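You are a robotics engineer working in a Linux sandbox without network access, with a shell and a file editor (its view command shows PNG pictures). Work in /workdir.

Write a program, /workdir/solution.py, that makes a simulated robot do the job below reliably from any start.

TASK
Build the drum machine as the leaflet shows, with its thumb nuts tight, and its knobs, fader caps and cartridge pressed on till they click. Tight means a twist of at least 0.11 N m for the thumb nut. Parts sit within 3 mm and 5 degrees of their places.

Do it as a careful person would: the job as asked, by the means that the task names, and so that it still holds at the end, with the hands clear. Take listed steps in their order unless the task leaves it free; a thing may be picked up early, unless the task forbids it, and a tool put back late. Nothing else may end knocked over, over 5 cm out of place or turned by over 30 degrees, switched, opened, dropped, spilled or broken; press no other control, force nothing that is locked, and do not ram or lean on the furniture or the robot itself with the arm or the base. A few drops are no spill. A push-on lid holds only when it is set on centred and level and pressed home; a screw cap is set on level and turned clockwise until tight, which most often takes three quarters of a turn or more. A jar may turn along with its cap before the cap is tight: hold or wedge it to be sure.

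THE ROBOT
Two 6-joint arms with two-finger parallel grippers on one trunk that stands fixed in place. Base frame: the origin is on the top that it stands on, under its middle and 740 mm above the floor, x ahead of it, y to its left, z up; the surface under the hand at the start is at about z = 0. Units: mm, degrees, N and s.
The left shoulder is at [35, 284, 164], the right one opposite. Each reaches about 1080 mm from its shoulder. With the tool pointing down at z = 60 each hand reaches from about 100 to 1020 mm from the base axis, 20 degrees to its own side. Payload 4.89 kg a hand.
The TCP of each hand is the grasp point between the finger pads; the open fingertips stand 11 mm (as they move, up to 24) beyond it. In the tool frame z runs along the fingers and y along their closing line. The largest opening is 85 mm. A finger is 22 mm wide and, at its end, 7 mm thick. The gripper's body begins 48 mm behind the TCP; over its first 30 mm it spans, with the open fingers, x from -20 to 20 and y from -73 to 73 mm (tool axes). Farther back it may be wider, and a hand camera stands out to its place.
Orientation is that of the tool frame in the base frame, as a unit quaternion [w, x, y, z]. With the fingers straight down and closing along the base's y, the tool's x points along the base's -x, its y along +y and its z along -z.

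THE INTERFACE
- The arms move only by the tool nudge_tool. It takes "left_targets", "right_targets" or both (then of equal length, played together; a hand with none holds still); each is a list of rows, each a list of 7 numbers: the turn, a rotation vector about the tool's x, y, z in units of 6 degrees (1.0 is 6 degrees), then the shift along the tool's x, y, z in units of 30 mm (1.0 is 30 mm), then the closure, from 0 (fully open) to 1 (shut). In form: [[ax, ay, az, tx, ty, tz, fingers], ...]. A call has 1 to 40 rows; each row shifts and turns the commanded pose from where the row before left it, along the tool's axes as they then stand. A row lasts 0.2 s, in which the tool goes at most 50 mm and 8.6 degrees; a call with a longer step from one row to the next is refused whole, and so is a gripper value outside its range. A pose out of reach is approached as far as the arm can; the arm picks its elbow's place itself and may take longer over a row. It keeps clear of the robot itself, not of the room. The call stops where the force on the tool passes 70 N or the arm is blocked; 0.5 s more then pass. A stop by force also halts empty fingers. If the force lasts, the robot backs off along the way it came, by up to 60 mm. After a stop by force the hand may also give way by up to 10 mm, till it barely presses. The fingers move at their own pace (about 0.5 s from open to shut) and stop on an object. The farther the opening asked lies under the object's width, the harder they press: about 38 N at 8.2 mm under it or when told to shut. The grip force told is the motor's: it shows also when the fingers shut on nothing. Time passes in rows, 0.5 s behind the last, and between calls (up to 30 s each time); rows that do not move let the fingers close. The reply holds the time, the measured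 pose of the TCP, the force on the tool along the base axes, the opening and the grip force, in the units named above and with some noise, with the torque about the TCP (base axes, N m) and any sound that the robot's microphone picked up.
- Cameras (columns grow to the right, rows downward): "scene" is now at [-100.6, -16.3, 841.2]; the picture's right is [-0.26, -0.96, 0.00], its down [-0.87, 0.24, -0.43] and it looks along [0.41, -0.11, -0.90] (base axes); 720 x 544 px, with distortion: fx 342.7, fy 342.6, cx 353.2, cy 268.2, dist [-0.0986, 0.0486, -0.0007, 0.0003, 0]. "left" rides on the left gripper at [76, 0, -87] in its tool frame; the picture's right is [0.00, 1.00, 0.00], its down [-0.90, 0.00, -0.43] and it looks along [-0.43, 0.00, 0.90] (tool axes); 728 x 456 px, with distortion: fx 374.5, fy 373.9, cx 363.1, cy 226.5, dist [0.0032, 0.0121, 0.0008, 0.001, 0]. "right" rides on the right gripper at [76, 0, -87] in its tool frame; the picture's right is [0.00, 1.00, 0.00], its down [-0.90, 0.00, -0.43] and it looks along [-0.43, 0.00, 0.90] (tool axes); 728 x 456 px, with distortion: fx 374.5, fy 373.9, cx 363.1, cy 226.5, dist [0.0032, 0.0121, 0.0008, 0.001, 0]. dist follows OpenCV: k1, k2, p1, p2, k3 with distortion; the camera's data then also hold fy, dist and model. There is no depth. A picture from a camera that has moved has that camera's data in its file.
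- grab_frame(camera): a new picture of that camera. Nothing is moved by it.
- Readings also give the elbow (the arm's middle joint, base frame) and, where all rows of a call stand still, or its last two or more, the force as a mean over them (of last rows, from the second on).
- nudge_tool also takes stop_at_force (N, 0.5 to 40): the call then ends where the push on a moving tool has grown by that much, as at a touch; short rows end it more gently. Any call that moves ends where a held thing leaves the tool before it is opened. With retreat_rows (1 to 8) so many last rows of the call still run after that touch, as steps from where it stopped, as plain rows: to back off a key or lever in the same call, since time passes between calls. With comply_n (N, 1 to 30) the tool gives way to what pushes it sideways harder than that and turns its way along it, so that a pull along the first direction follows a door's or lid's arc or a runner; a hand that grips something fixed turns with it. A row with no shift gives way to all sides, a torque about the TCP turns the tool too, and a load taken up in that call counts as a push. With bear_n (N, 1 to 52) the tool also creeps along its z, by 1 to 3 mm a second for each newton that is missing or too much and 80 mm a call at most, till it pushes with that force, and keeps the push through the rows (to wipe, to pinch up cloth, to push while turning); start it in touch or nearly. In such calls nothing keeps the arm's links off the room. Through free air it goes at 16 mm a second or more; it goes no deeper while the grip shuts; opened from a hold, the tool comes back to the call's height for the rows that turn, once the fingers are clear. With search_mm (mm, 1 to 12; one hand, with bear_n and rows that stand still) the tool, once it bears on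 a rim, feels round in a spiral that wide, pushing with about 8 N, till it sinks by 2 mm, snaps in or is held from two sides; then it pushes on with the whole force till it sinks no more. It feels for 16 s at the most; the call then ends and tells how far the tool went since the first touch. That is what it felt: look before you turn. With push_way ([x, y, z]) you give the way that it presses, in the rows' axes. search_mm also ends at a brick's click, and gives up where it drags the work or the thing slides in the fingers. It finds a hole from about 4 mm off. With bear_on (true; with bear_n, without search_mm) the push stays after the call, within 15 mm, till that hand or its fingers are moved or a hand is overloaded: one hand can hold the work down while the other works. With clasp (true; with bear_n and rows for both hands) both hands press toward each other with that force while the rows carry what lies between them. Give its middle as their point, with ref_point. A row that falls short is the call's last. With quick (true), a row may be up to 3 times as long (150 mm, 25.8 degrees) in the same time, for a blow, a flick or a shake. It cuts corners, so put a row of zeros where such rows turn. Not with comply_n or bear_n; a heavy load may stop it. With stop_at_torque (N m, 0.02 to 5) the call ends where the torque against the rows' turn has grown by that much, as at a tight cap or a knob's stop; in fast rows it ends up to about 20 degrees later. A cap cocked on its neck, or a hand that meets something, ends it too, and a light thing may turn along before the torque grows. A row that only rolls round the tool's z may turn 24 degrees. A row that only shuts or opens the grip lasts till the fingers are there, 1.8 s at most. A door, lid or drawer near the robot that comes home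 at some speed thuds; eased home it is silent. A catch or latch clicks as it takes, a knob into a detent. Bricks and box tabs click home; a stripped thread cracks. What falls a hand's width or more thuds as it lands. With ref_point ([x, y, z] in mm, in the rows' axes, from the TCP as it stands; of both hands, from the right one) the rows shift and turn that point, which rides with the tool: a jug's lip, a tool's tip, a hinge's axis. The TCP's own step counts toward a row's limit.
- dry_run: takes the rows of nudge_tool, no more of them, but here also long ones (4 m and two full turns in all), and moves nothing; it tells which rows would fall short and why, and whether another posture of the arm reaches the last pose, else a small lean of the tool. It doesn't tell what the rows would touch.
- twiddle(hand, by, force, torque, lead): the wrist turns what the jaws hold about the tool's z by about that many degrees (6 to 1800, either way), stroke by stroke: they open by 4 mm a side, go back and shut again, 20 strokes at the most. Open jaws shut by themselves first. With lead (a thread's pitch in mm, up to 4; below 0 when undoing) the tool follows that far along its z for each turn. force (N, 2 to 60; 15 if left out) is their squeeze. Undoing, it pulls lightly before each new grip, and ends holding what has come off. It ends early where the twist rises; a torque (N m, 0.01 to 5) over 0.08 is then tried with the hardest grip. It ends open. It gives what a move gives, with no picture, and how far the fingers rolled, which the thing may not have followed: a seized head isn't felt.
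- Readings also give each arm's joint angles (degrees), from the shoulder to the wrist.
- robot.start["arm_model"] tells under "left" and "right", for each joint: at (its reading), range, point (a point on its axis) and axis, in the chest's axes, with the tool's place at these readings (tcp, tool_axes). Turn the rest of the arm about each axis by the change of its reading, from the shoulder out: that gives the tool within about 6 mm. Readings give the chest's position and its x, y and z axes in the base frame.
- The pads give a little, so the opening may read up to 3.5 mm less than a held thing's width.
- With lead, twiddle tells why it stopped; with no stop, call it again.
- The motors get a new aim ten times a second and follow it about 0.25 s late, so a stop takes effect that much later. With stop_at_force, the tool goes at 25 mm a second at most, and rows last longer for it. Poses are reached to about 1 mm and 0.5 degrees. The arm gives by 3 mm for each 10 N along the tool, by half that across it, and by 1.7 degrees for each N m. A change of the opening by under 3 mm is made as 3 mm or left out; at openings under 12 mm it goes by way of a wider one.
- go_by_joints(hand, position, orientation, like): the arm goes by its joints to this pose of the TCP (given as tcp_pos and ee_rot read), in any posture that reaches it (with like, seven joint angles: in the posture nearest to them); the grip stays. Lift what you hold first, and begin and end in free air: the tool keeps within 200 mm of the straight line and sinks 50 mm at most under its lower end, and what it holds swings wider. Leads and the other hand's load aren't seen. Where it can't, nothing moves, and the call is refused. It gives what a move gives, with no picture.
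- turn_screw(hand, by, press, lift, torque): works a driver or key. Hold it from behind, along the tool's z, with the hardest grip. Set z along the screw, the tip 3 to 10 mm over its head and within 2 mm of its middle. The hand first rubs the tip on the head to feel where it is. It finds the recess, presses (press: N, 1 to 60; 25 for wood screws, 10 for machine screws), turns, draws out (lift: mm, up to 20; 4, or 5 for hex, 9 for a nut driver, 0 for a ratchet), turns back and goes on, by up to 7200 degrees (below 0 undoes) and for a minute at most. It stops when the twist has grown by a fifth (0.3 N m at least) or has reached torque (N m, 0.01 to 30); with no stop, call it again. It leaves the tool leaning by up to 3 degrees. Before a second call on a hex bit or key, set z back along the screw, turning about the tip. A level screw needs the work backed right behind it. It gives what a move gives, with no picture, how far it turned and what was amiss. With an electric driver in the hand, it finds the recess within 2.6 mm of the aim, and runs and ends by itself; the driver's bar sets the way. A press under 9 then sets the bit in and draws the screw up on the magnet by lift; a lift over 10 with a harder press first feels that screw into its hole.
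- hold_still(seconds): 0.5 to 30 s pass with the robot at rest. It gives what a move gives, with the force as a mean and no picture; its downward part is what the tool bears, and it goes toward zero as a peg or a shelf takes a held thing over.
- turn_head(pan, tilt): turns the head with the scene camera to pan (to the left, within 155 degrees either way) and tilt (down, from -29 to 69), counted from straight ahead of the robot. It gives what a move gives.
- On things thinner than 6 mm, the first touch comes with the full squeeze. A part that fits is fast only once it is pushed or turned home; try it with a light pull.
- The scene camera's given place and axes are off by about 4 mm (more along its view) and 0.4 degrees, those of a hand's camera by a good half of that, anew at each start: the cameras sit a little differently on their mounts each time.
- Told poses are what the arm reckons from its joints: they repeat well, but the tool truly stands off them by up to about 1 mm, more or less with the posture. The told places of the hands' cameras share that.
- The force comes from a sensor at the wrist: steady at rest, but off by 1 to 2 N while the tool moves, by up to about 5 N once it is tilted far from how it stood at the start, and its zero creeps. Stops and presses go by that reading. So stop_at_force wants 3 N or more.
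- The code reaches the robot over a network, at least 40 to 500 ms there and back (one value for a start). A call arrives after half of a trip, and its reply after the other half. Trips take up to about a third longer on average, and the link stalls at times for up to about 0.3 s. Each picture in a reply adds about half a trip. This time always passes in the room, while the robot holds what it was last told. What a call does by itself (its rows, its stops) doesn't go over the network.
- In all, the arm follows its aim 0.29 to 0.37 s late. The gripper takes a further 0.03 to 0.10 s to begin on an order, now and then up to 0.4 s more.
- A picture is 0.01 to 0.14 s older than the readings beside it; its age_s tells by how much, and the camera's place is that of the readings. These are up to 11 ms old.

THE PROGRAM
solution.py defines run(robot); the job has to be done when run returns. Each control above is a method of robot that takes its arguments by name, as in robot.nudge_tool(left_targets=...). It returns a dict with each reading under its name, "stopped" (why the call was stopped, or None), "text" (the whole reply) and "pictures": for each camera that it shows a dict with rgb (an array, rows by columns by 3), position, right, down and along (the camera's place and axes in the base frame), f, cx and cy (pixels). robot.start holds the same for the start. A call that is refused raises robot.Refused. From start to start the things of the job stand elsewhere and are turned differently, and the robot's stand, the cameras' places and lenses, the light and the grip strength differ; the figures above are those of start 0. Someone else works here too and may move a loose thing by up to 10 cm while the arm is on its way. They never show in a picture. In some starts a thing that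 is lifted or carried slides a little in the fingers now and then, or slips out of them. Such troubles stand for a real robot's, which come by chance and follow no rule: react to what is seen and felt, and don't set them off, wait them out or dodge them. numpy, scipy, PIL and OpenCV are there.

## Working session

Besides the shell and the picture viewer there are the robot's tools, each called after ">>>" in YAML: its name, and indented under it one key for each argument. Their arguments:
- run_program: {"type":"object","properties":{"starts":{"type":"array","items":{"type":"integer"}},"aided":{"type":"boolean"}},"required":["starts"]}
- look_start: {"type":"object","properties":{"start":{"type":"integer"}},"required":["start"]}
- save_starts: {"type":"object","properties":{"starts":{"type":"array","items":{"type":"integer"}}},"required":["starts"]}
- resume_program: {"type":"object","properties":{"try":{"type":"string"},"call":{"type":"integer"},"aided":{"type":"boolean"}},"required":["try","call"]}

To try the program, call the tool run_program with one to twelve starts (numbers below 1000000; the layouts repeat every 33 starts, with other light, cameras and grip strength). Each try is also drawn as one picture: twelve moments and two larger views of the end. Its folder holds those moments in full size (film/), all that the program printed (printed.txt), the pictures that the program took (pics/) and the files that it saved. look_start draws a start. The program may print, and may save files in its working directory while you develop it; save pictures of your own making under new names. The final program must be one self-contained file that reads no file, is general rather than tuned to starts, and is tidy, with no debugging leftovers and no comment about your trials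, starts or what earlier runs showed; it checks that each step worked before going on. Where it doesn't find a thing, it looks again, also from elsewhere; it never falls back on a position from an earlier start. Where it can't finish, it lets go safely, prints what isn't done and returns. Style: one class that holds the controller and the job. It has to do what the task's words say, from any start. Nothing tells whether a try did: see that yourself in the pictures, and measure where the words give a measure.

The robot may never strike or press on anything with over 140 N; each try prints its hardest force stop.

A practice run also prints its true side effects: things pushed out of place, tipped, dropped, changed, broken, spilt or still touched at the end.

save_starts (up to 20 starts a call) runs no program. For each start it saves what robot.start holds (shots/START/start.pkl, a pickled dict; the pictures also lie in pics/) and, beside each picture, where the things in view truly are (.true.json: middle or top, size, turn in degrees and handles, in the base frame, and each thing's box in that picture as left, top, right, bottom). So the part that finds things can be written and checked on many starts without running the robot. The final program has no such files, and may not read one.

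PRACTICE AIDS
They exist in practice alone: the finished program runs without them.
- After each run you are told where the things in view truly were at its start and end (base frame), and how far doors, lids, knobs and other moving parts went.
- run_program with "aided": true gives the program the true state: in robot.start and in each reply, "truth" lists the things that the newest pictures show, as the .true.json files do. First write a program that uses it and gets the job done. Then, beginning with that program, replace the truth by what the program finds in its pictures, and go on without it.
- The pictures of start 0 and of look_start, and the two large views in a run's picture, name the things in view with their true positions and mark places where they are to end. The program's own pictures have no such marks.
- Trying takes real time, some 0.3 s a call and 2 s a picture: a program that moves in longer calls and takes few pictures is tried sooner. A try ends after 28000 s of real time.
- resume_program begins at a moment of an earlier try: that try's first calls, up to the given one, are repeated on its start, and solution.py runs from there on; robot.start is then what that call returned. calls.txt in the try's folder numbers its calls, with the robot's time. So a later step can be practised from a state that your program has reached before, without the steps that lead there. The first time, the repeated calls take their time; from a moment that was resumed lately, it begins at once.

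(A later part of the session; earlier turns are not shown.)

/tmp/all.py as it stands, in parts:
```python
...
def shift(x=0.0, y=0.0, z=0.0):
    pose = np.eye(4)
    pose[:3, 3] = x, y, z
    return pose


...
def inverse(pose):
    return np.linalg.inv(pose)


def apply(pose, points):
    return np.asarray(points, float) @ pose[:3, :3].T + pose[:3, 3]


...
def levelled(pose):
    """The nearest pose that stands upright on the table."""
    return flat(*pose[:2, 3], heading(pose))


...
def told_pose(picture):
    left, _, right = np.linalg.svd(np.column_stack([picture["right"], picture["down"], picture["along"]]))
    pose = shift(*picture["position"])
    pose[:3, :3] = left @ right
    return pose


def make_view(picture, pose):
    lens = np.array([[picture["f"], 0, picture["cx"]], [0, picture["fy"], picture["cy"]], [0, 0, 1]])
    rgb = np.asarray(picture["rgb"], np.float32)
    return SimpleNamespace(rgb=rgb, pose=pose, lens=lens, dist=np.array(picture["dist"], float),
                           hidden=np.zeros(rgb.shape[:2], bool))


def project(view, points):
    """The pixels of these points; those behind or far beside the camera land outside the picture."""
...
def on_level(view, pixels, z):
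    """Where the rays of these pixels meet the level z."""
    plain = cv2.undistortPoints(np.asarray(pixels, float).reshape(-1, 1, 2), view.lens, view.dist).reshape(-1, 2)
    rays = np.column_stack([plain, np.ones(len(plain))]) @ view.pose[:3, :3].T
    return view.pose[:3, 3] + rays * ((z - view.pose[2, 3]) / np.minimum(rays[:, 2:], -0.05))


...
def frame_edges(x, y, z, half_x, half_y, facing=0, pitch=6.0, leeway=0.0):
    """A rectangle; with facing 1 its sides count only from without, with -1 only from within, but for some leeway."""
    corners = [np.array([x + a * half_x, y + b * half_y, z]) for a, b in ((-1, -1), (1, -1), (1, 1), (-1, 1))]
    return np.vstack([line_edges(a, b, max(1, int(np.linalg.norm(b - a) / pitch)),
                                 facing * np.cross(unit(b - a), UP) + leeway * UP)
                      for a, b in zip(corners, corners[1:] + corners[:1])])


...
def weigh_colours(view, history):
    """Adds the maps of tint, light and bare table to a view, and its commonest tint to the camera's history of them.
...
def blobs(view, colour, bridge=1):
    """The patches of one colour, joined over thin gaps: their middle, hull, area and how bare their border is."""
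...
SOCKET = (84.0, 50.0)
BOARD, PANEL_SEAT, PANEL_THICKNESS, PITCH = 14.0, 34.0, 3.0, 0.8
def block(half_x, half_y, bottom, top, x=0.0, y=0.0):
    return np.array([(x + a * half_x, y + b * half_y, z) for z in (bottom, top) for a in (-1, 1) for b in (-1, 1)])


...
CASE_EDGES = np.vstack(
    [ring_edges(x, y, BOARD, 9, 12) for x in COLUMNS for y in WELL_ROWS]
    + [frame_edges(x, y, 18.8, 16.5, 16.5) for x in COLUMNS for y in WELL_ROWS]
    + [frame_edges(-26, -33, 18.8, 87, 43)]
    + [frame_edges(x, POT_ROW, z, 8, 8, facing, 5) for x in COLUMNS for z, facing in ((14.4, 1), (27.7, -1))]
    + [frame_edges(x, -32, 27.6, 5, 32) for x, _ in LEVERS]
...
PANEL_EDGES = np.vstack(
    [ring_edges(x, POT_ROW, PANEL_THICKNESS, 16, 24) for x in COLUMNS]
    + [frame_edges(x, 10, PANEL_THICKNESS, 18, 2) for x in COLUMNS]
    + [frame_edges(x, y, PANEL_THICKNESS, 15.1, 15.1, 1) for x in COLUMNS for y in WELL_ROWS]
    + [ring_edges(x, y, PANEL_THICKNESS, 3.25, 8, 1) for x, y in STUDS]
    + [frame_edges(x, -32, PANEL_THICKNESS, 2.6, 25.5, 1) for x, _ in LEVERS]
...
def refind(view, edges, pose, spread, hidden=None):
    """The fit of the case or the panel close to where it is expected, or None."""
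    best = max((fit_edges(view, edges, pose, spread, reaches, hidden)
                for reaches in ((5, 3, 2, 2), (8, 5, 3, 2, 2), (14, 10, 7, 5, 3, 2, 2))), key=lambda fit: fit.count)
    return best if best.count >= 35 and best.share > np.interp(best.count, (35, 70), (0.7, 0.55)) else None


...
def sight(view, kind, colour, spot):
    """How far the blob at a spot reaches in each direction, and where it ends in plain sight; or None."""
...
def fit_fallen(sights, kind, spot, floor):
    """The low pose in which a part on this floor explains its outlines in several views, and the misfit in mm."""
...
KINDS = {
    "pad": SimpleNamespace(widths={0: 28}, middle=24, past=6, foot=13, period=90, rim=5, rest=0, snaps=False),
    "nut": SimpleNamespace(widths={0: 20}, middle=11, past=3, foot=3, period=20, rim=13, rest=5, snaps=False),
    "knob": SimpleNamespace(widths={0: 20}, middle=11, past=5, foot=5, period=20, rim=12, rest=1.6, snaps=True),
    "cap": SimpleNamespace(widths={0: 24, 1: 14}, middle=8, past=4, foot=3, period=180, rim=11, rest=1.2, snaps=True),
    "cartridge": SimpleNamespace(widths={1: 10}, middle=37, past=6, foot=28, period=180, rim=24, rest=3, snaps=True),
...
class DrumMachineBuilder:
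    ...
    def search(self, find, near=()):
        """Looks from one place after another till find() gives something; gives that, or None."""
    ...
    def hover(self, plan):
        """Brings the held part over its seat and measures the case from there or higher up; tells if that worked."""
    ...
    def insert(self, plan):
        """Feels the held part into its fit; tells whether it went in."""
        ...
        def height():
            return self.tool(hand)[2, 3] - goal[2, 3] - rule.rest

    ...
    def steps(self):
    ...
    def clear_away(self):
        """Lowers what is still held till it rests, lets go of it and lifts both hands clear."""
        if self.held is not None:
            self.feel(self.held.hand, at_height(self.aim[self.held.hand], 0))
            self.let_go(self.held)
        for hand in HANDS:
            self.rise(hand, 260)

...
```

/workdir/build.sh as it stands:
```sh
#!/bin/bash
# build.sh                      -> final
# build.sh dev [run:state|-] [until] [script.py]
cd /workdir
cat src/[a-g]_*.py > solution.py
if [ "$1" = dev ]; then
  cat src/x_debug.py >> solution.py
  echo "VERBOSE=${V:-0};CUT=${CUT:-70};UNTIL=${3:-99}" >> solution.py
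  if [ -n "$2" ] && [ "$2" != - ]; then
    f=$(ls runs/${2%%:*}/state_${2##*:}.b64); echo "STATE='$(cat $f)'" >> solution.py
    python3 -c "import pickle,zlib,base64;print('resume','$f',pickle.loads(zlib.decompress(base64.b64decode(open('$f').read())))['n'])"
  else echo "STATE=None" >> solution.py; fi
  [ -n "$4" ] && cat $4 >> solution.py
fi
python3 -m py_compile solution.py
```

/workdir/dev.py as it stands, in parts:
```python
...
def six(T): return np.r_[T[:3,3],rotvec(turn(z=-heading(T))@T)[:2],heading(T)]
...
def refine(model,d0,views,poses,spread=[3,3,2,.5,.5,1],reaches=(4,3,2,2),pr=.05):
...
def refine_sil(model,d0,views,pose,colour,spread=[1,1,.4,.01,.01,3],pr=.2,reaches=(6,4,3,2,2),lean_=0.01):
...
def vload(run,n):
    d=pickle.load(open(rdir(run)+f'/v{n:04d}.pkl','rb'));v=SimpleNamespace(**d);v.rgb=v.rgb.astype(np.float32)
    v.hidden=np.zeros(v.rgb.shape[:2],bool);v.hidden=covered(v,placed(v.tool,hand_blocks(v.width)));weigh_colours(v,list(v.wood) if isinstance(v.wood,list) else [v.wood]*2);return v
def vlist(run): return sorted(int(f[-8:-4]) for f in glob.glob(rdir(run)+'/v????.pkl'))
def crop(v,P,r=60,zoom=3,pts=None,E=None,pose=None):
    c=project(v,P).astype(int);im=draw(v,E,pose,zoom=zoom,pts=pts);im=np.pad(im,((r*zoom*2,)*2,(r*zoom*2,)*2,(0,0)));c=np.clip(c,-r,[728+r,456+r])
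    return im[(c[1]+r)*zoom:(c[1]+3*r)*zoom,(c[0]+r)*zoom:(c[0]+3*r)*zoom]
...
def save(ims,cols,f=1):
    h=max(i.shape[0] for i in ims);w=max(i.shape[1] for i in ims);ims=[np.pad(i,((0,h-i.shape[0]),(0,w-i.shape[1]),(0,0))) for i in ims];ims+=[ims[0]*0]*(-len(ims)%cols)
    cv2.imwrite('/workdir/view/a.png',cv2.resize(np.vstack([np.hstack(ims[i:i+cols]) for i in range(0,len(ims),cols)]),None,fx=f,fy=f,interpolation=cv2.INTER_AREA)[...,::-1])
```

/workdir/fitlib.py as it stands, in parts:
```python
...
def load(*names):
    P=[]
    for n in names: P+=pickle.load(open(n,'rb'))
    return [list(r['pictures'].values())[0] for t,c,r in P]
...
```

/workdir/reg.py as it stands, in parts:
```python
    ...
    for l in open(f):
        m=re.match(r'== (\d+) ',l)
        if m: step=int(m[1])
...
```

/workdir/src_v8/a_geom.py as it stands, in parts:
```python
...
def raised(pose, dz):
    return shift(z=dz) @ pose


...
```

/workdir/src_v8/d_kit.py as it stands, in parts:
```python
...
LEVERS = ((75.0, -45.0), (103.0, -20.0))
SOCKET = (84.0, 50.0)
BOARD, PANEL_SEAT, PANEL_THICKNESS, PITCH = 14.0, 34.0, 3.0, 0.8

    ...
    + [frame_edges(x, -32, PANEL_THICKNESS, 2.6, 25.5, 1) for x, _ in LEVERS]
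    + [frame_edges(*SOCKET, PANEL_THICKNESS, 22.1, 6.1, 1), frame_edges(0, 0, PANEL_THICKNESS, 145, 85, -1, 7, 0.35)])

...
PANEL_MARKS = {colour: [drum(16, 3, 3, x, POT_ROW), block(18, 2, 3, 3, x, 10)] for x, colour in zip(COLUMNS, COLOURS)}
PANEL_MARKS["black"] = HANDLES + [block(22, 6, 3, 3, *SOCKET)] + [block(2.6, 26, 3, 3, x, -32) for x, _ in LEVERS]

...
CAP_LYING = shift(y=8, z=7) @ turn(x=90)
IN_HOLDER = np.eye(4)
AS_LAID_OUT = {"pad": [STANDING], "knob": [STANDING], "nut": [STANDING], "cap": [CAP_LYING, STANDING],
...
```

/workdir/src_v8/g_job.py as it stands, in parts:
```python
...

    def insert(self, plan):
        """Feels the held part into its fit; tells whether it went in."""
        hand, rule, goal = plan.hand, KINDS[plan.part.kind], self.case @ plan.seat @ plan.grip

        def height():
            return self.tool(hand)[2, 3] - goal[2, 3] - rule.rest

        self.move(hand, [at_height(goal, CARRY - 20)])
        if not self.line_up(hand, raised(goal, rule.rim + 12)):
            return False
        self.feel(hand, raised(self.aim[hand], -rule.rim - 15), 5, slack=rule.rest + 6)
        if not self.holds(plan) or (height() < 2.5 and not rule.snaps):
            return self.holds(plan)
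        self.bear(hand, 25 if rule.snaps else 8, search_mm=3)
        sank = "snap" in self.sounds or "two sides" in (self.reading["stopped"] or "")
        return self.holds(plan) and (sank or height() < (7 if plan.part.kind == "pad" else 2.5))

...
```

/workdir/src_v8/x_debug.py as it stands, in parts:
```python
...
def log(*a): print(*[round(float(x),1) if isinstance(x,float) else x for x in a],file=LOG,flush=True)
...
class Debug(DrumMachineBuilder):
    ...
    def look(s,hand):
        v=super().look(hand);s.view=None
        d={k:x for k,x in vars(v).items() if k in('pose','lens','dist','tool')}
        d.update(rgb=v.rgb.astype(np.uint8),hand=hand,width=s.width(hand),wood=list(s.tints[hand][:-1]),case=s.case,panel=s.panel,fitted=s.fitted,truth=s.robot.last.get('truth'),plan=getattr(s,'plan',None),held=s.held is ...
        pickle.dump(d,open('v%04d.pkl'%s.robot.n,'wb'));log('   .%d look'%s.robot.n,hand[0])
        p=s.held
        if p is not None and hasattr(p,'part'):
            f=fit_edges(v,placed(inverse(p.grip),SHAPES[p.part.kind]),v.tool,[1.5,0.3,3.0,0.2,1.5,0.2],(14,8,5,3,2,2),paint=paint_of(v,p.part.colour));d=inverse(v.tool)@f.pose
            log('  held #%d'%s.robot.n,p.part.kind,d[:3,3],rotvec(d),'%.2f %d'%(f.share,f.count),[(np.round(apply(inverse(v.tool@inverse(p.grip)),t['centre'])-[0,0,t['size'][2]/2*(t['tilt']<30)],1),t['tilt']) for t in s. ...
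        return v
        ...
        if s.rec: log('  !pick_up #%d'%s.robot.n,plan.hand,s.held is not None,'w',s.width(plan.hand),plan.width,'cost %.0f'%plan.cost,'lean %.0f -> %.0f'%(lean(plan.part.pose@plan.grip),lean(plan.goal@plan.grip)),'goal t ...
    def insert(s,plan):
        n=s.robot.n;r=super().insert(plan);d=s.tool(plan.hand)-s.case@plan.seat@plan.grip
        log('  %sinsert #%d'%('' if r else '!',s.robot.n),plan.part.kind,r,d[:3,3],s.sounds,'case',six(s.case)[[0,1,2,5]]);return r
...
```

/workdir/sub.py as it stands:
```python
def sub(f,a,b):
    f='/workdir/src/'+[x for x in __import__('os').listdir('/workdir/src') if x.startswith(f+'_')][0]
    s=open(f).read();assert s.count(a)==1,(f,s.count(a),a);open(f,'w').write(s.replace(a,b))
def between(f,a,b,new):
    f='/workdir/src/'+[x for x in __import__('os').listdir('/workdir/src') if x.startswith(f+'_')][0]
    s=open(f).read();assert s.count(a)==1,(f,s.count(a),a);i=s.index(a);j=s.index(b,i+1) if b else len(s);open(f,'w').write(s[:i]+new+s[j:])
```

View /workdir/view/a.png

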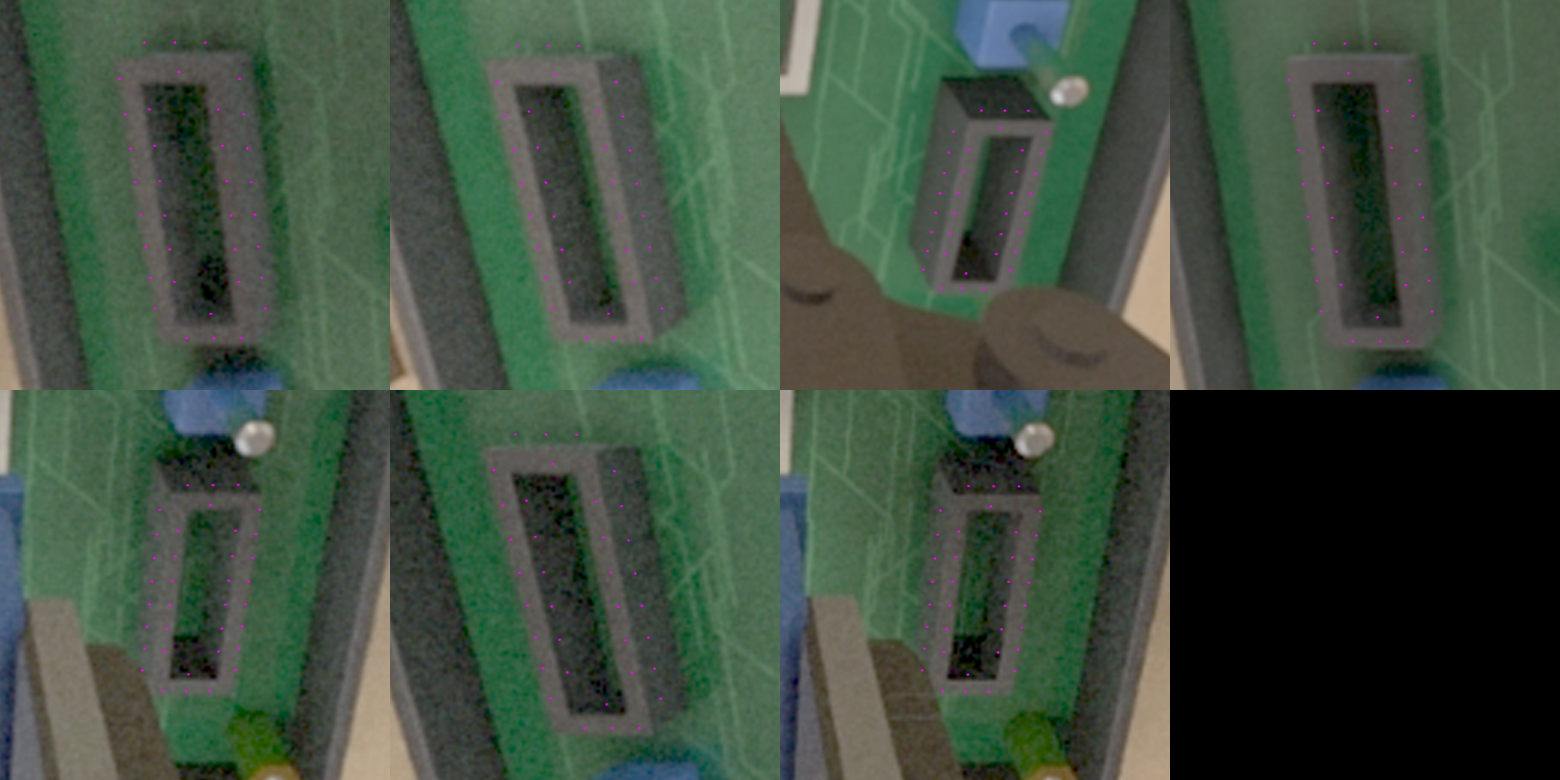

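```bash
cd /workdir && cat > s1.py <<'E'
from dev import *
import json
views=[];poses=[]
for run in ['050_start160','050_start161','050_start162','050_start166','050_start163','050_start164','050_start165','050_start167','050_start168']:
    ns=vlist(run);k=0
    for i,n in enumerate(ns[:-1]):
        if n>260: break
        v=vload(run,n)
        if v.case is None or not v.held or len(v.fitted)>=8 or len(v.fitted)<4: continue
        fit=refind(v,CASE_EDGES,v.case,[3,3,1.5,.2,.2,1],v.hidden)
        if fit is None: continue
        P=apply(fit.pose,[84,50,26]);px=project(v,P)
        if not(70<px[0]<660 and 60<px[1]<330) or v.hidden[int(px[1]),int(px[0])]: continue
        views.append(v);poses.append(fit.pose)
print(len(views),[int(np.sign((inverse(p)@v.pose)[0,3]-84)) for v,p in zip(views,poses)])
m=lambda d:np.vstack([frame_edges(d['x'],d['y'],d['z'],20.5,5.5,0,3)*1+np.pad((frame_edges(0,0,0,20.5,5.5,0,3)[:,:2])*[d['hx']/20.5-1,d['hy']/5.5-1],((0,0),(0,frame_edges(0,0,0,20.5,5.5,0,3).shape[1]-2)))])
d,ps=refine(m,dict(x=84,y=50,z=31,hx=20.5,hy=5.5),views,poses,spread=[.2,.2,.2,.01,.01,.05],reaches=(4,3,2,2))
ims=[]
for v,p in list(zip(views,ps))[:8]:
    v.rgb=255*(v.rgb/255)**.6;ims.append(crop(v,apply(p,[84,50,28]),r=65,zoom=3,pts=project(v,apply(p,m(d)[:,:3]))))
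save(ims,4)
views=[]
for n in (663,665,667,669):
    f=f'runs/051_start178/pics/{n}_left';p=json.load(open(f+'.json'));p['rgb']=cv2.imread(f+'.png')[...,::-1];v=make_view(p,told_pose(p));weigh_colours(v,[]);views.append(v)
pose,mis=fit_fallen([sight(v,'cartridge','orange',np.r_[on_level(v,max(blobs(v,'orange'),key=lambda b:b.area).middle,23)[0]]) for v in views[:3]],'cartridge',on_level(views[0],max(blobs(views[0],'orange'),key=lambda b:b.area).middle,23)[0],0);print(six(pose),mis)
refine_sil(lambda d:[block(d['hx'],d['hy'],d['lo'],d['top'])],dict(hx=20,hy=5.3,lo=0,top=46.3),views,levelled(pose),'orange',spread=[1,1,.3,.01,.01,.5],pr=.05)
E
python s1.py; grep -n "def frame_edges" -A10 src/*.py
```

```text
15 [1, 1, -1, 1, -1, -1, 1, -1, 1, 1, 1, -1, 1, 1, 1]
{'x': 82.87, 'y': 49.91, 'z': 31.93, 'hx': 20.3, 'hy': 5.29} 0.08407687046464134
[310.08   0.58   0.45  -0.48   0.07 179.93] 0.46855010795710644
{'hx': 19.4, 'hy': 5.23, 'lo': 5.36, 'top': 47.82} [-0.24 -0.19  0.21  0.   -0.    0.   -0.19] 0.24 [-0.04  0.17 -0.21  0.09]
src/c_see.py:80:def frame_edges(x, y, z, half_x, half_y, facing=0, pitch=6.0, leeway=0.0):
src/c_see.py-81-    """A rectangle; with facing 1 its sides count only from without, with -1 only from within, but for some leeway."""
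src/c_see.py-82-    corners = [np.array([x + a * half_x, y + b * half_y, z]) for a, b in ((-1, -1), (1, -1), (1, 1), (-1, 1))]
src/c_see.py-83-    return np.vstack([line_edges(a, b, max(1, int(np.linalg.norm(b - a) / pitch)),
src/c_see.py-84-                                 facing * np.cross(unit(b - a), UP) + leeway * UP)
src/c_see.py-85-                      for a, b in zip(corners, corners[1:] + corners[:1])])
src/c_see.py-86-
src/c_see.py-87-
src/c_see.py-88-def moved_edges(pose, edges):
src/c_see.py-89-    return np.hstack([apply(pose, edges[:, :3]), edges[:, 3:6] @ pose[:3, :3].T, edges[:, 6:] @ pose[:3, :3].T])
src/c_see.py-90-
```

View /workdir/view/a.png

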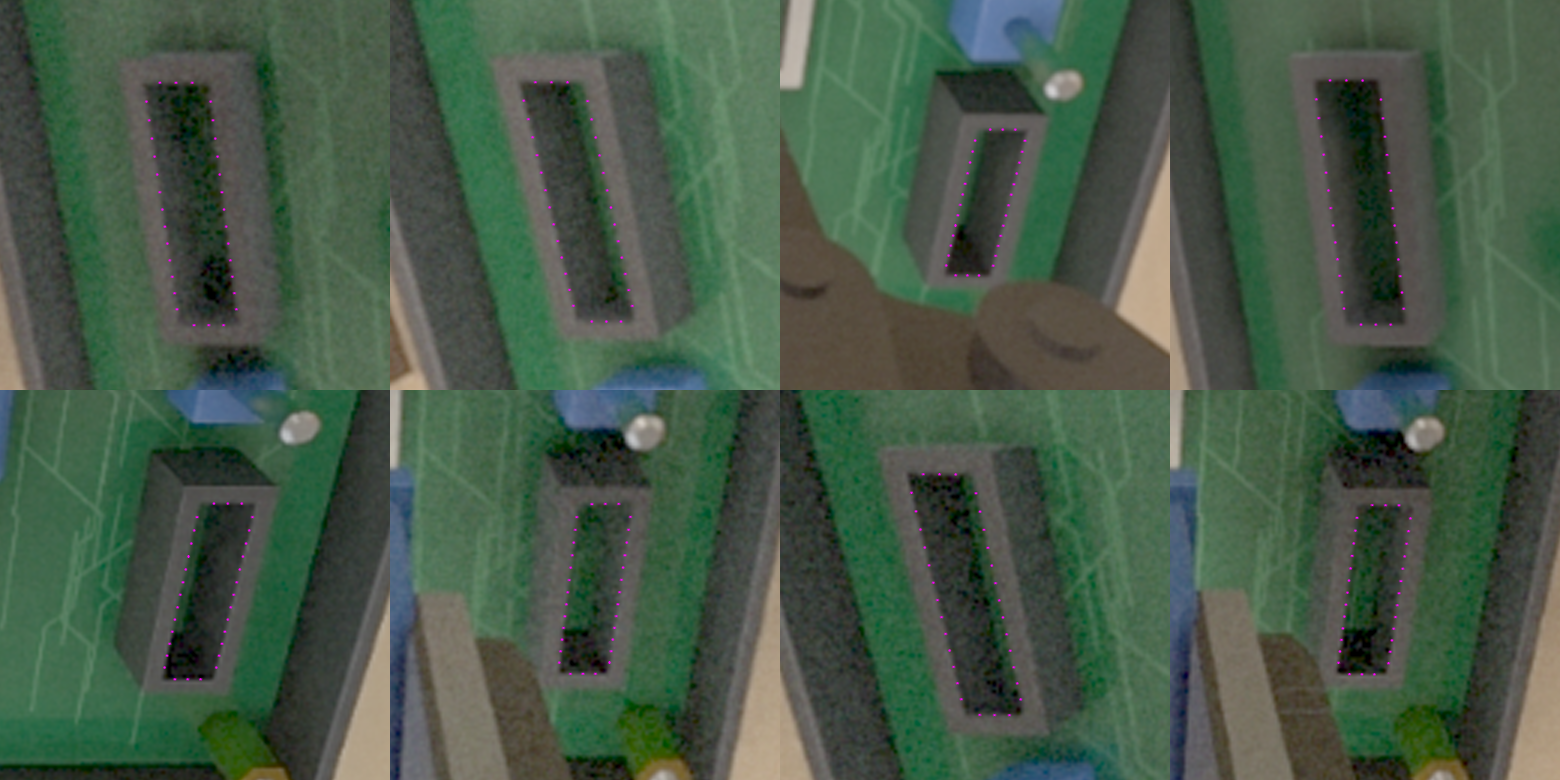

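```bash
cd /workdir && cat > s1.py <<'E'
from dev import *
import re,collections
def vec(s): return np.array(s.replace(',',' ').split(),float)
rows=collections.defaultdict(list);views=[];poses=[]
for f in sorted(glob.glob('runs/04[9]_*/log.txt')+glob.glob('runs/05[02]_*/log.txt')):
    L=open(f).read().split('\n');held=None
    for i,l in enumerate(L):
        m=re.match(r'== (\d+)',l)
        if m: step=int(m[1])
        m=re.match(r'  held #(\d+) \w+ \[(.*?)\] \[(.*?)\]',l)
        if m: held=m
        m=re.match(r'  insert #\d+ (\w+) True \[(.*?)\].*case \[(.*?)\]',l)
        if m:
            d=vec(m[2]);c=vec(m[3]);a=np.radians(c[3]);R=np.array([[np.cos(a),np.sin(a)],[-np.sin(a),np.cos(a)]])
            v=pickle.load(open(f.replace('log.txt','v%04d.pkl'%int(held[1])),'rb'));T=v['tool'];dt=T[:3,:3].T@np.r_[d[:2],0]
            rows[step,m[1]].append(np.r_[R@d[:2],dt[:2],d[2]])
            if m[1]=='cap' and len(views)<20:
                v=vload(f.split('/')[1],int(held[1]));fit=refind(v,PANEL_EDGES,raised(v.case,34),[3,3,1.5,.2,.2,1],v.hidden)
                if fit: views.append(v);poses.append(fit.pose)
for k,v in sorted(rows.items()): print(k,len(v),np.round(np.mean(v,0),1),np.round(np.std(v,0),1),np.round(np.abs(v).max(0),1))
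def m(d):
    E=frame_edges(0,0,3,22.1,6.1,1,3);E[:,:2]=E[:,:2]*[d['hx']/22.1,d['hy']/6.1]+[d['x'],d['y']];return E
refine(m,dict(x=84,y=50,hx=22.1,hy=6.1),views,poses,spread=[.1,.1,.1,.01,.01,.02],reaches=(3,2,2))
E
python s1.py; grep -n "HOLDER_BLOCK" src/*.py; sed -n 60,70p src/a_geom.py; sed -n 143,181p src/f_robot.py; sed -n 261,328p src/f_robot.py
```

```text
(1, 'pad') 27 [ 0.3 -0.1 -0.3  0.   0.7] [0.8 0.6 0.8 0.7 0.9] [2.3 1.8 2.3 2.2 4.5]
(2, 'pad') 27 [-0.2 -0.4 -0.7  0.1  0.3] [0.5 1.  0.9 0.5 0.6] [1.6 3.  3.  1.6 2.4]
(3, 'pad') 27 [-0.1 -0.3 -0.6  0.3  0.4] [1.  1.  0.8 1.  0.9] [3.4 3.8 3.4 3.8 3.6]
(4, 'pad') 27 [-0.  -0.1 -0.2  0.   0.3] [0.4 0.4 0.3 0.4 0.4] [0.9 0.8 0.9 0.8 1.2]
(5, 'pad') 27 [-0.   0.  -0.2  0.2  0.4] [0.6 0.5 0.5 0.5 0.6] [2.  1.5 2.  1.5 2.3]
(6, 'pad') 27 [ 0.1  0.1 -0.3 -0.1  0.5] [0.5 0.5 0.4 0.5 0.7] [1.9 1.4 1.9 1.4 3.3]
(7, 'pad') 27 [-0.3 -0.1 -0.3 -0.1  0.3] [0.6 0.6 0.6 0.6 0.8] [2.2 1.8 2.2 1.8 4.3]
(8, 'pad') 27 [-0.1  0.  -0.4 -0.2  0.2] [0.9 0.5 0.6 0.8 0.4] [2.9 1.8 1.8 2.9 1. ]
(10, 'knob') 1 [ 1.1  0.4 -1.   0.6 -7.4] [0. 0. 0. 0. 0.] [1.1 0.4 1.  0.6 7.4]
(10, 'nut') 26 [-0.2 -0.  -0.3 -0.   4.4] [0.5 0.7 0.6 0.6 0.5] [1.1 2.2 2.2 1.1 6. ]
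(11, 'nut') 27 [-0.4  0.1 -0.6 -0.1  4.4] [0.8 0.9 0.8 0.7 0.6] [2.3 1.9 2.2 1.7 6.6]
(12, 'nut') 27 [-0.2 -0.1 -0.3 -0.1  4.5] [0.4 0.8 0.5 0.6 0.5] [1.3 1.7 1.3 1.9 5.5]
(13, 'nut') 27 [ 0.1  0.4 -0.4 -0.1  4.6] [0.7 0.7 0.7 0.7 0.8] [1.6 2.1 1.7 1.7 7. ]
(14, 'knob') 27 [ 0.1 -0.   0.1 -0.2 -1. ] [0.5 0.7 0.6 0.7 2. ] [1.1 1.3 1.3 1.3 7.3]
(15, 'knob') 27 [-0.1 -0.2 -0.3  0.1 -0.3] [0.5 0.7 0.6 0.6 0.6] [1.1 1.6 1.5 1.4 2. ]
(16, 'knob') 27 [-0.   0.   0.1  0.1 -0.5] [0.5 0.7 0.6 0.7 1.1] [1.  1.4 1.1 1.5 2.7]
(17, 'knob') 27 [-0.1 -0.2 -0.   0.  -0.5] [0.7 0.6 0.6 0.7 1.8] [1.5 1.4 1.3 1.9 7.3]
(18, 'cap') 27 [-0.3 -0.  -0.1  0.1 -0.3] [0.7 1.  0.8 1.  0.5] [2.1 1.8 2.1 1.8 1.9]
(19, 'cap') 27 [-0.2  0.   0.  -0.1 -0.3] [0.5 0.9 0.5 0.9 0.5] [1.1 1.8 1.1 1.8 1.5]
(20, 'cartridge') 27 [-1.4  0.1 -1.7  0.  -2.3] [1.8 1.  1.5 1.  1.7] [5.  2.1 5.  2.1 4.1]
{'x': 84.09, 'y': 50.1, 'hx': 22.02, 'hy': 6.0} 0.09279281847188373
src/e_room.py:12:HOLDER_BLOCK = block(40, 27, 0, 16)
src/e_room.py:273:    return placed(part.pose, SHAPES[part.kind] + ([HOLDER_BLOCK] if with_holder else []))
    return shift(z=dz) @ pose


def at_height(pose, z):
    return raised(pose, z - pose[2, 3])


def levelled(pose):
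    """The nearest pose that stands upright on the table."""
    return flat(*pose[:2, 3], heading(pose))

    def fitted_blocks(self):
        return [corners for part in self.fitted for corners in placed(part.pose, SHAPES[part.kind])]

    def blocks(self, without=None, parts=True):
        """The known things as blocks, but for the one that is to be taken."""
        things = [(part, part_blocks(part)) for part in self.loose if parts]
        things += [] if self.case is None else [(self.case, placed(self.case, CASE_BLOCKS + self.fitted_blocks()))]
        things += [] if self.panel is None else [(self.panel, placed(self.panel, PANEL_BLOCKS))]
        return [corners for thing, blocks in things for corners in blocks if thing is not without]

    def room(self, without=None):
        return map_room(self.bare, self.clutter, self.blocks(without), self.blocks())

    def parts_in(self, view):
        """The parts that a view shows on the table, clear of the machine and of the other kit."""
        unit_blocks = self.blocks(parts=False)
        behind = covered(view, unit_blocks, 0)
        return [part for part in find_parts(view) if part.merit > 0.45 and sample(behind, [part.pixel]).item() < 0.5
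                and sample(stamp(unit_blocks) + self.clutter, cells(part.pose[None, :3, 3]), 1).item() == 0]

    def take_stock(self, view):
        """Brings the map and the list of loose parts up to date with a view."""
        bare = bare_table(view)
        self.bare |= bare
        for part in self.loose:
            part.seen = False
        for found in self.parts_in(view):
            near = [part for part in self.loose if part.colour == found.colour and not part.seen
                    and apart(part.pose, found.pose)[0] < 20]
            if not near:
                found.failed = []
                self.loose.append(found)
            part = near[0] if near else found
            if found.scale > 0.8 * part.scale or apart(part.pose, found.pose)[0] > 5 or found.kind != part.kind:
                vars(part).update(vars(found), pose=nearest_alike(found.kind, found.pose, part.pose))
            part.seen = True
        self.loose = [part for part in self.loose if part.seen or sample(
            bare, cells(apply(part.pose, block(3, 3, 5, 9)))).mean() < 0.8]

    def floor_at(self, spot):
        """The height of the table, the board or the panel under a spot; None off the table and by the other kit."""
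        tops = [(self.case, PANEL_SEAT + PANEL_THICKNESS if self.panel_on else BOARD), (self.panel, PANEL_THICKNESS)]
        for pose, top in tops:
            if pose is not None and (np.abs(apply(inverse(pose), spot)[:2]) < (150, 85)).all():
                return top
        open_table = (spread_out(self.bare.astype(np.uint8), 24) > 0) & ~self.clutter
        return 0.0 if sample(open_table, cells([spot])).item() > 0.5 else None

    def odd_spots(self, view, kind, colour):
        """Where a view shows patches that could be a part of this kind and that nothing known explains."""
        spots = []
        for blob in blobs(self.without_known(view, colour), colour, 3):
            on_machine, on_table = (on_level(view, blob.middle, z)[0] for z in (45, 9))
            spot = on_machine if (self.floor_at(on_machine) or 0) > PANEL_THICKNESS else on_table
            floor, scale = self.floor_at(spot), scale_at(view, spot)
            if floor is not None and (floor or blob.bare > 0.15) and is_about_as_large(blob, kind, scale):
                spots.append(spot)
        return spots

    def views_round(self, spot):
        """Close and clear views of a spot from three sides, by the hand that gets there best."""
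        room = self.room()
        wary = SimpleNamespace(tight=spread_out(room.tight, 25), wide=spread_out(room.tight, 40))

        def sides_for(hand):
            options, chosen = [], []
            for side, slant, z in itertools.product(range(0, 360, 30), (-70, -35, 35, 70), (CARRY, 230)):
                pose = flat(*spot[:2], side, z) @ shift(-135) @ turn(z=slant) @ shift(76) @ DOWN
                in_the_way = crowding(room, np.linspace(spot - 7 * UP, apply(pose, MOUNT[:3, 3]), 40)[2:])
                options.append((pose_cost(hand, pose, 0, wary) + min(in_the_way, 80) + 0.3 * (z - CARRY), side, pose))
            for _ in range(3):
                chosen.append(min(options, key=lambda option: option[0]))
                options = [(cost + max(0, 100 - abs(wrap(side - chosen[-1][1]))), side, pose)
                           for cost, side, pose in options]
            return sum(cost for cost, _, _ in chosen), hand, [pose for cost, _, pose in chosen if cost < 120]

        _, hand, poses = min(map(sides_for, HANDS))
        poses.sort(key=lambda pose: arm_joints(hand, pose)[5])
        return [self.look(hand) for pose in poses if self.travel(hand, pose, 0)]

    def inspect(self, kind, colour, spot):
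        """The part at a spot, however it lies, as measured from several sides; or None."""
        sights = [sight(self.without_known(view, colour), kind, colour, spot) for view in self.views_round(spot)]
        sights = [seen for seen in sights if seen is not None]
        if len(sights) < 2:
            return None
        pose, misfit = fit_fallen(sights, kind, spot, self.floor_at(spot))
        floor, low = self.floor_at(corners_of(kind, pose).mean(0)), corners_of(kind, pose)[:, 2].min()
        if floor is None or not -6 < low - floor < 20 or misfit > 0.2 + 0.05 * length_of(kind):
            return None
        return SimpleNamespace(kind=kind, colour=colour, pose=pose, scale=0.0, failed=[])

    def find_fallen(self, kind, colour, point):
        """A part of this kind that is not among the known ones, sought first near a point; or None."""
        tried = []
        for hand, x, y, yaw in self.lookouts([point]):
            if not self.travel(hand, flat(x, y, yaw, 330) @ DOWN, 0):
                continue
            view = self.look(hand)
            self.find_case(view)
            for spot in sorted(self.odd_spots(view, kind, colour), key=lambda spot: np.linalg.norm(spot[:2] - point)):
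                if all(np.linalg.norm(spot[:2] - other[:2]) > 15 for other in tried):
                    tried.append(spot)
                    part = self.inspect(kind, colour, spot)
                    if part is not None:
                        return part
        return None
```

```bash
cd /workdir && for s in 179 172 178 174; do echo "== $s"; awk '{printf "%s:%.1f%s ", $1, $2-p, ($4=="grab_frame"?"G\n":""); p=$2}' runs/051_start$s/calls.txt | tail -$([ $s = 178 ] && echo 10 || echo 4); echo; done; cat > s1.py <<'E'
from dev import *
import json
ims=[]
for s,ns in ((179,(547,553,582)),(172,(552,558,581,607)),(178,(572,580,603,627,675))):
    for n in ns:
        f=glob.glob(f'runs/051_start{s}/pics/{n}_*.png')[0];im=cv2.imread(f)[...,::-1];im=(255*(im/255.)**.7).astype(np.uint8)[100:400,290:440];im=cv2.resize(im,None,fx=1.7,fy=1.7);cv2.putText(im,f'{s} {n}',(5,20),0,.6,(255,255,255),2);ims.append(im)
save(ims,6)
E
python s1.py
```

```text
== 179
 477:1.2 478:2.3 479:1.1 480:1.2 481:1.1 482:2.1 483:2.5 484:1.3 485:1.1 486:1.7 487:1.3 488:2.0 489:1.7 490:5.0 491:0.1G
 492:1.3 493:3.3 494:1.3 495:1.9 496:1.8 497:0.1G
 498:1.2 499:1.7 500:2.0 501:1.2 502:1.1 503:3.4 504:1.3 505:1.1 506:1.7 507:1.3 508:1.8 509:1.1 510:1.9 511:1.5 512:1.1 513:1.2 514:1.0 515:1.1 516:1.2 517:1.7 518:3.7 519:1.1 520:1.1 521:1.1 522:1.3 523:2.1 524:1.6 525:1.1 526:0.1G
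 527:1.2 528:1.7 529:1.2 530:1.1 531:1.1 532:2.0 533:1.2 534:1.3 535:5.6 536:1.3 537:1.1 538:1.7 539:1.3 540:1.7 541:1.2 542:1.9 543:1.5 544:1.1 545:1.1 546:1.3 547:1.5 548:2.1 
== 172
 495:1.3 496:3.5 497:1.4 498:2.0 499:1.8 500:0.1G
 501:1.4 502:1.8 503:1.5 504:1.1 505:5.0 506:1.4 507:1.2 508:1.6 509:1.5 510:1.2 511:1.2 512:1.2 513:1.2 514:3.4 515:1.2 516:1.2 517:1.2 518:1.4 519:2.2 520:1.7 521:1.2 522:0.1G
 523:1.3 524:1.6 525:1.2 526:1.3 527:1.2 528:2.0 529:1.1 530:14.3 531:1.5 532:1.2 533:1.6 534:1.4 535:1.3 536:1.3 537:1.1 538:1.2 539:2.0 540:3.4 541:1.2 542:1.2 543:1.2 544:1.4 545:2.2 546:1.6 547:1.4 548:0.1G
 549:1.3 550:1.6 551:2.1 552:1.2 553:6.2 554:1.4 555:1.2 556:1.6 557:1.4 558:1.7 559:1.1 560:2.0 561:1.6 562:1.3 563:1.2 564:1.4 565:1.8 566:2.2 
== 178
 515:1.8 516:4.0 517:1.7 518:1.5 519:2.3 520:1.5 521:2.2 522:0.5G
 523:1.7 524:2.1 525:2.0 526:1.4 527:5.7 528:1.7 529:1.5 530:1.9 531:1.8 532:1.4 533:1.4 534:1.5 535:1.6 536:3.6 537:1.5 538:1.5 539:1.5 540:1.7 541:2.5 542:1.7 543:1.5 544:0.4G
 545:1.8 546:2.0 547:1.5 548:1.5 549:2.1 550:1.5 551:7.4 552:1.7 553:1.6 554:1.9 555:1.6 556:1.5 557:1.4 558:1.5 559:1.5 560:3.7 561:1.4 562:1.5 563:1.5 564:1.7 565:2.5 566:1.6 567:1.5 568:0.4G
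 569:1.8 570:2.0 571:1.6 572:1.4 573:1.5 574:2.2 575:1.4 576:7.1 577:1.5 578:1.6 579:1.9 580:1.6 581:1.5 582:1.4 583:1.6 584:1.5 585:3.7 586:1.5 587:1.5 588:1.5 589:1.7 590:2.5 591:2.0 592:3.8 593:1.5 594:3.6 595:1.4 596:1.6 597:2.1 598:3.0 599:0.4G
 600:4.1 601:1.5 602:7.2 603:0.4G
 604:4.8 605:0.4G
 606:5.1 607:0.4G
 608:3.6 609:0.4G
 610:1.9 611:3.8 612:1.6 613:2.3 614:4.4 615:0.6G
 616:1.7 617:2.2 618:1.5 619:1.5 620:1.5 621:2.0 622:1.4 623:4.0 624:1.7 625:1.6 626:2.0 627:1.7 628:2.4 629:2.1 630:2.4 
== 174
 462:1.3 463:2.4 464:2.2 465:6.7 466:1.5 467:1.1 468:1.8 469:1.4 470:2.0 471:1.8 472:2.3 473:0.3G
 474:1.4 475:3.4 476:1.4 477:2.0 478:1.8 479:0.2G
 480:1.4 481:1.8 482:1.2 483:1.2 484:1.2 485:2.2 486:1.4 487:1.3 488:17.9 489:1.8 490:1.2 491:1.8 492:1.2 493:1.4 494:1.6 495:1.2 496:1.9 497:1.7 498:1.2 499:1.2 500:1.2 501:1.2 502:1.2 503:1.3 504:3.8 505:1.2 506:1.2 507:1.2 508:1.4 509:2.2 510:1.6 511:1.3 512:0.1G
 513:1.4 514:1.8 515:1.2 516:1.2 517:1.2 518:2.1 519:1.3 520:1.5 521:1.1 522:8.7 523:1.4 524:1.3 525:1.7 526:1.6 527:2.1 528:1.6 529:2.2 
```

View /workdir/view/a.png

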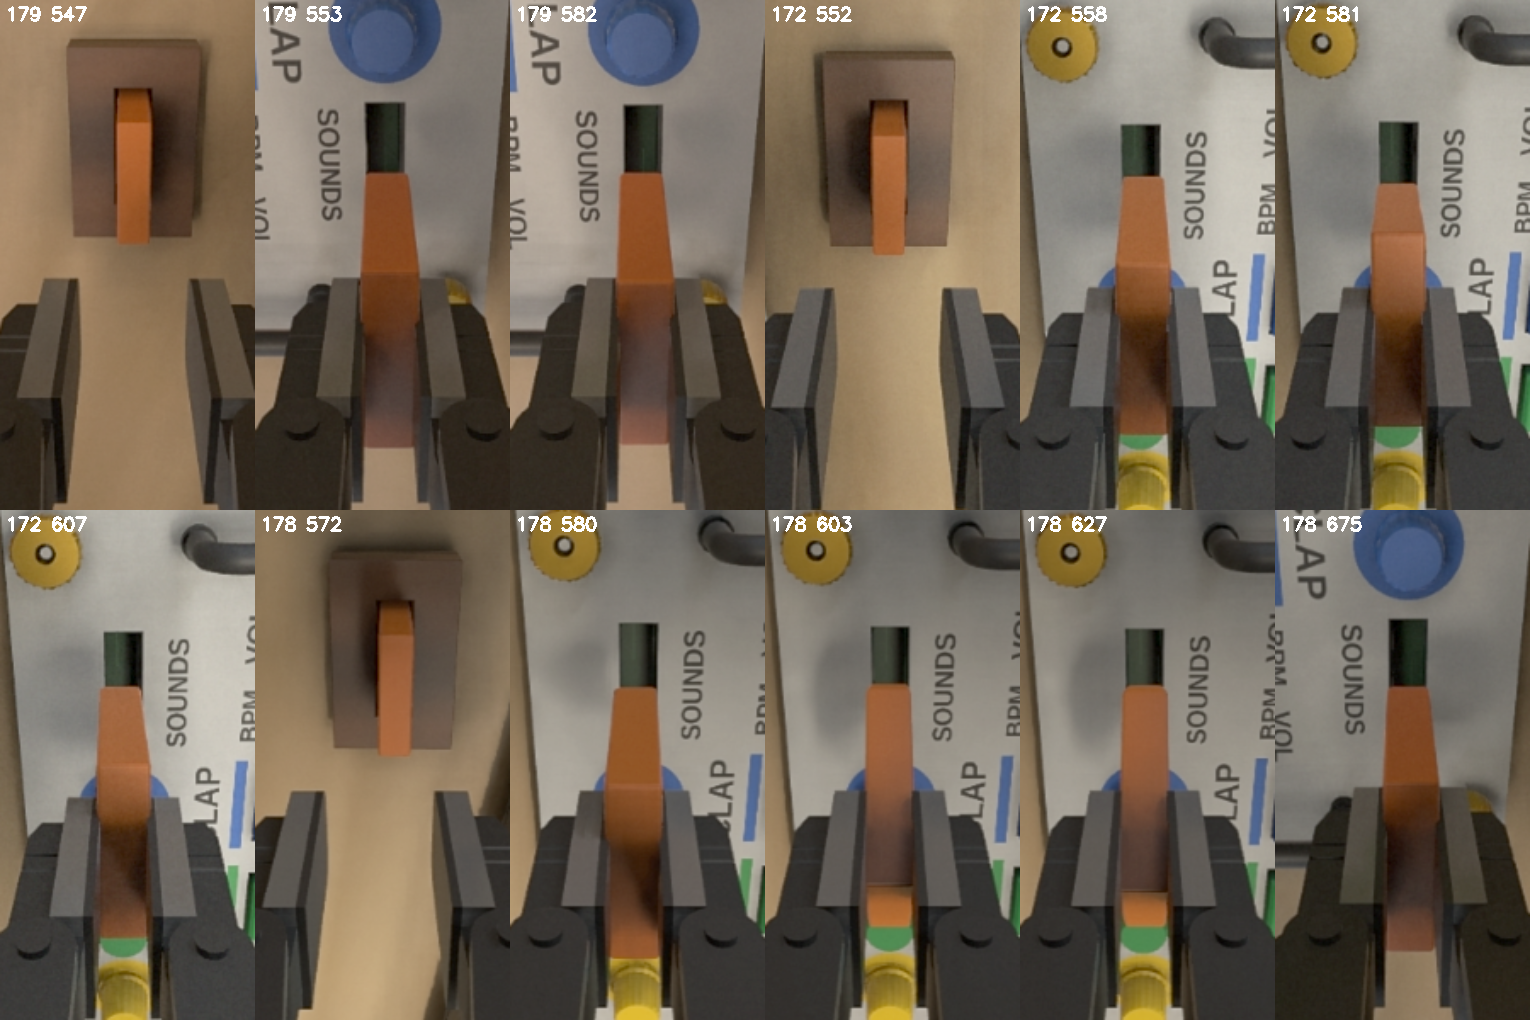

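```bash
cd /workdir && cat > s1.py <<'E'
from sub import *
sub('d','SOCKET = (84.0, 50.0)\n','SLOT, SOCKET = (84.0, 50.0), (83.0, 50.0)\n')
sub('d','frame_edges(*SOCKET, PANEL_THICKNESS','frame_edges(*SLOT, PANEL_THICKNESS')
sub('d','block(22, 6, 3, 3, *SOCKET)','block(22, 6, 3, 3, *SLOT)')
sub('d','IN_HOLDER = np.eye(4)','IN_HOLDER = shift(z=3)')
sub('e','HOLDER_BLOCK = block(40, 27, 0, 16)','HOLDER_BLOCK = block(40, 27, -3, 13)')
sub('g','''    def insert(self, plan):
        """Feels the held part into its fit; tells whether it went in."""
        hand, rule, goal = plan.hand, KINDS[plan.part.kind], self.case @ plan.seat @ plan.grip
''','''    def insert(self, plan, aside):
        """Feels the held part into its fit, starting so far aside of it; tells whether it went in."""
        hand, rule, goal = plan.hand, KINDS[plan.part.kind], self.case @ shift(aside) @ plan.seat @ plan.grip
''')
sub('g','''        sank = "snap" in self.sounds or "two sides" in (self.reading["stopped"] or "")
''','''        caught = "two sides" in (self.reading["stopped"] or "") and (height() < 5 or not rule.snaps)
        sank = caught or "snap" in self.sounds
''')
sub('g','''        for _ in range(3):
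            self.sounds = ""
            over = self.hover(plan)
            went_in = over and self.insert(plan)
''','''        for aside in (0, -1.5, 1.5):
            self.sounds = ""
            over = self.hover(plan)
            went_in = over and self.insert(plan, aside)
''')
sub('x','def insert(s,plan):\n        n=s.robot.n;r=super().insert(plan)','def insert(s,plan,aside):\n        n=s.robot.n;r=super().insert(plan,aside)')
E
python s1.py; awk 'length>120' src/[a-g]*.py; cat runs/04[069]_*/log.txt runs/05[02]_*/log.txt | grep -A1 "search_mm" | grep "insert #" | python -c "
import sys,re,collections
d=collections.defaultdict(list)
for l in sys.stdin:
    m=re.search(r'insert #\d+ (\w+) (\w+) \[(.*?)\] (.*)case',l);d[m[1],'snap' in m[4]].append(float(m[3].split()[2]))
for k,v in sorted(d.items()): print(k,len(v),min(v),max(v))"
cat > /tmp/only_cart.py <<'E'
def script(s):
    for name,f in s.steps():
        if name in ('survey','panel','cartridge'): f()
    s.clear_away()
E
./build.sh dev - 99 /tmp/only_cart.py
```

```text
('cap', True) 100 -1.9 0.8
('cartridge', False) 8 -0.9 2.7
('cartridge', True) 42 -4.1 1.5
('knob', False) 1 -7.4 -7.4
('knob', True) 200 -7.7 4.8
('nut', False) 56 3.0 7.6
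('pad', False) 66 -0.5 5.0
```

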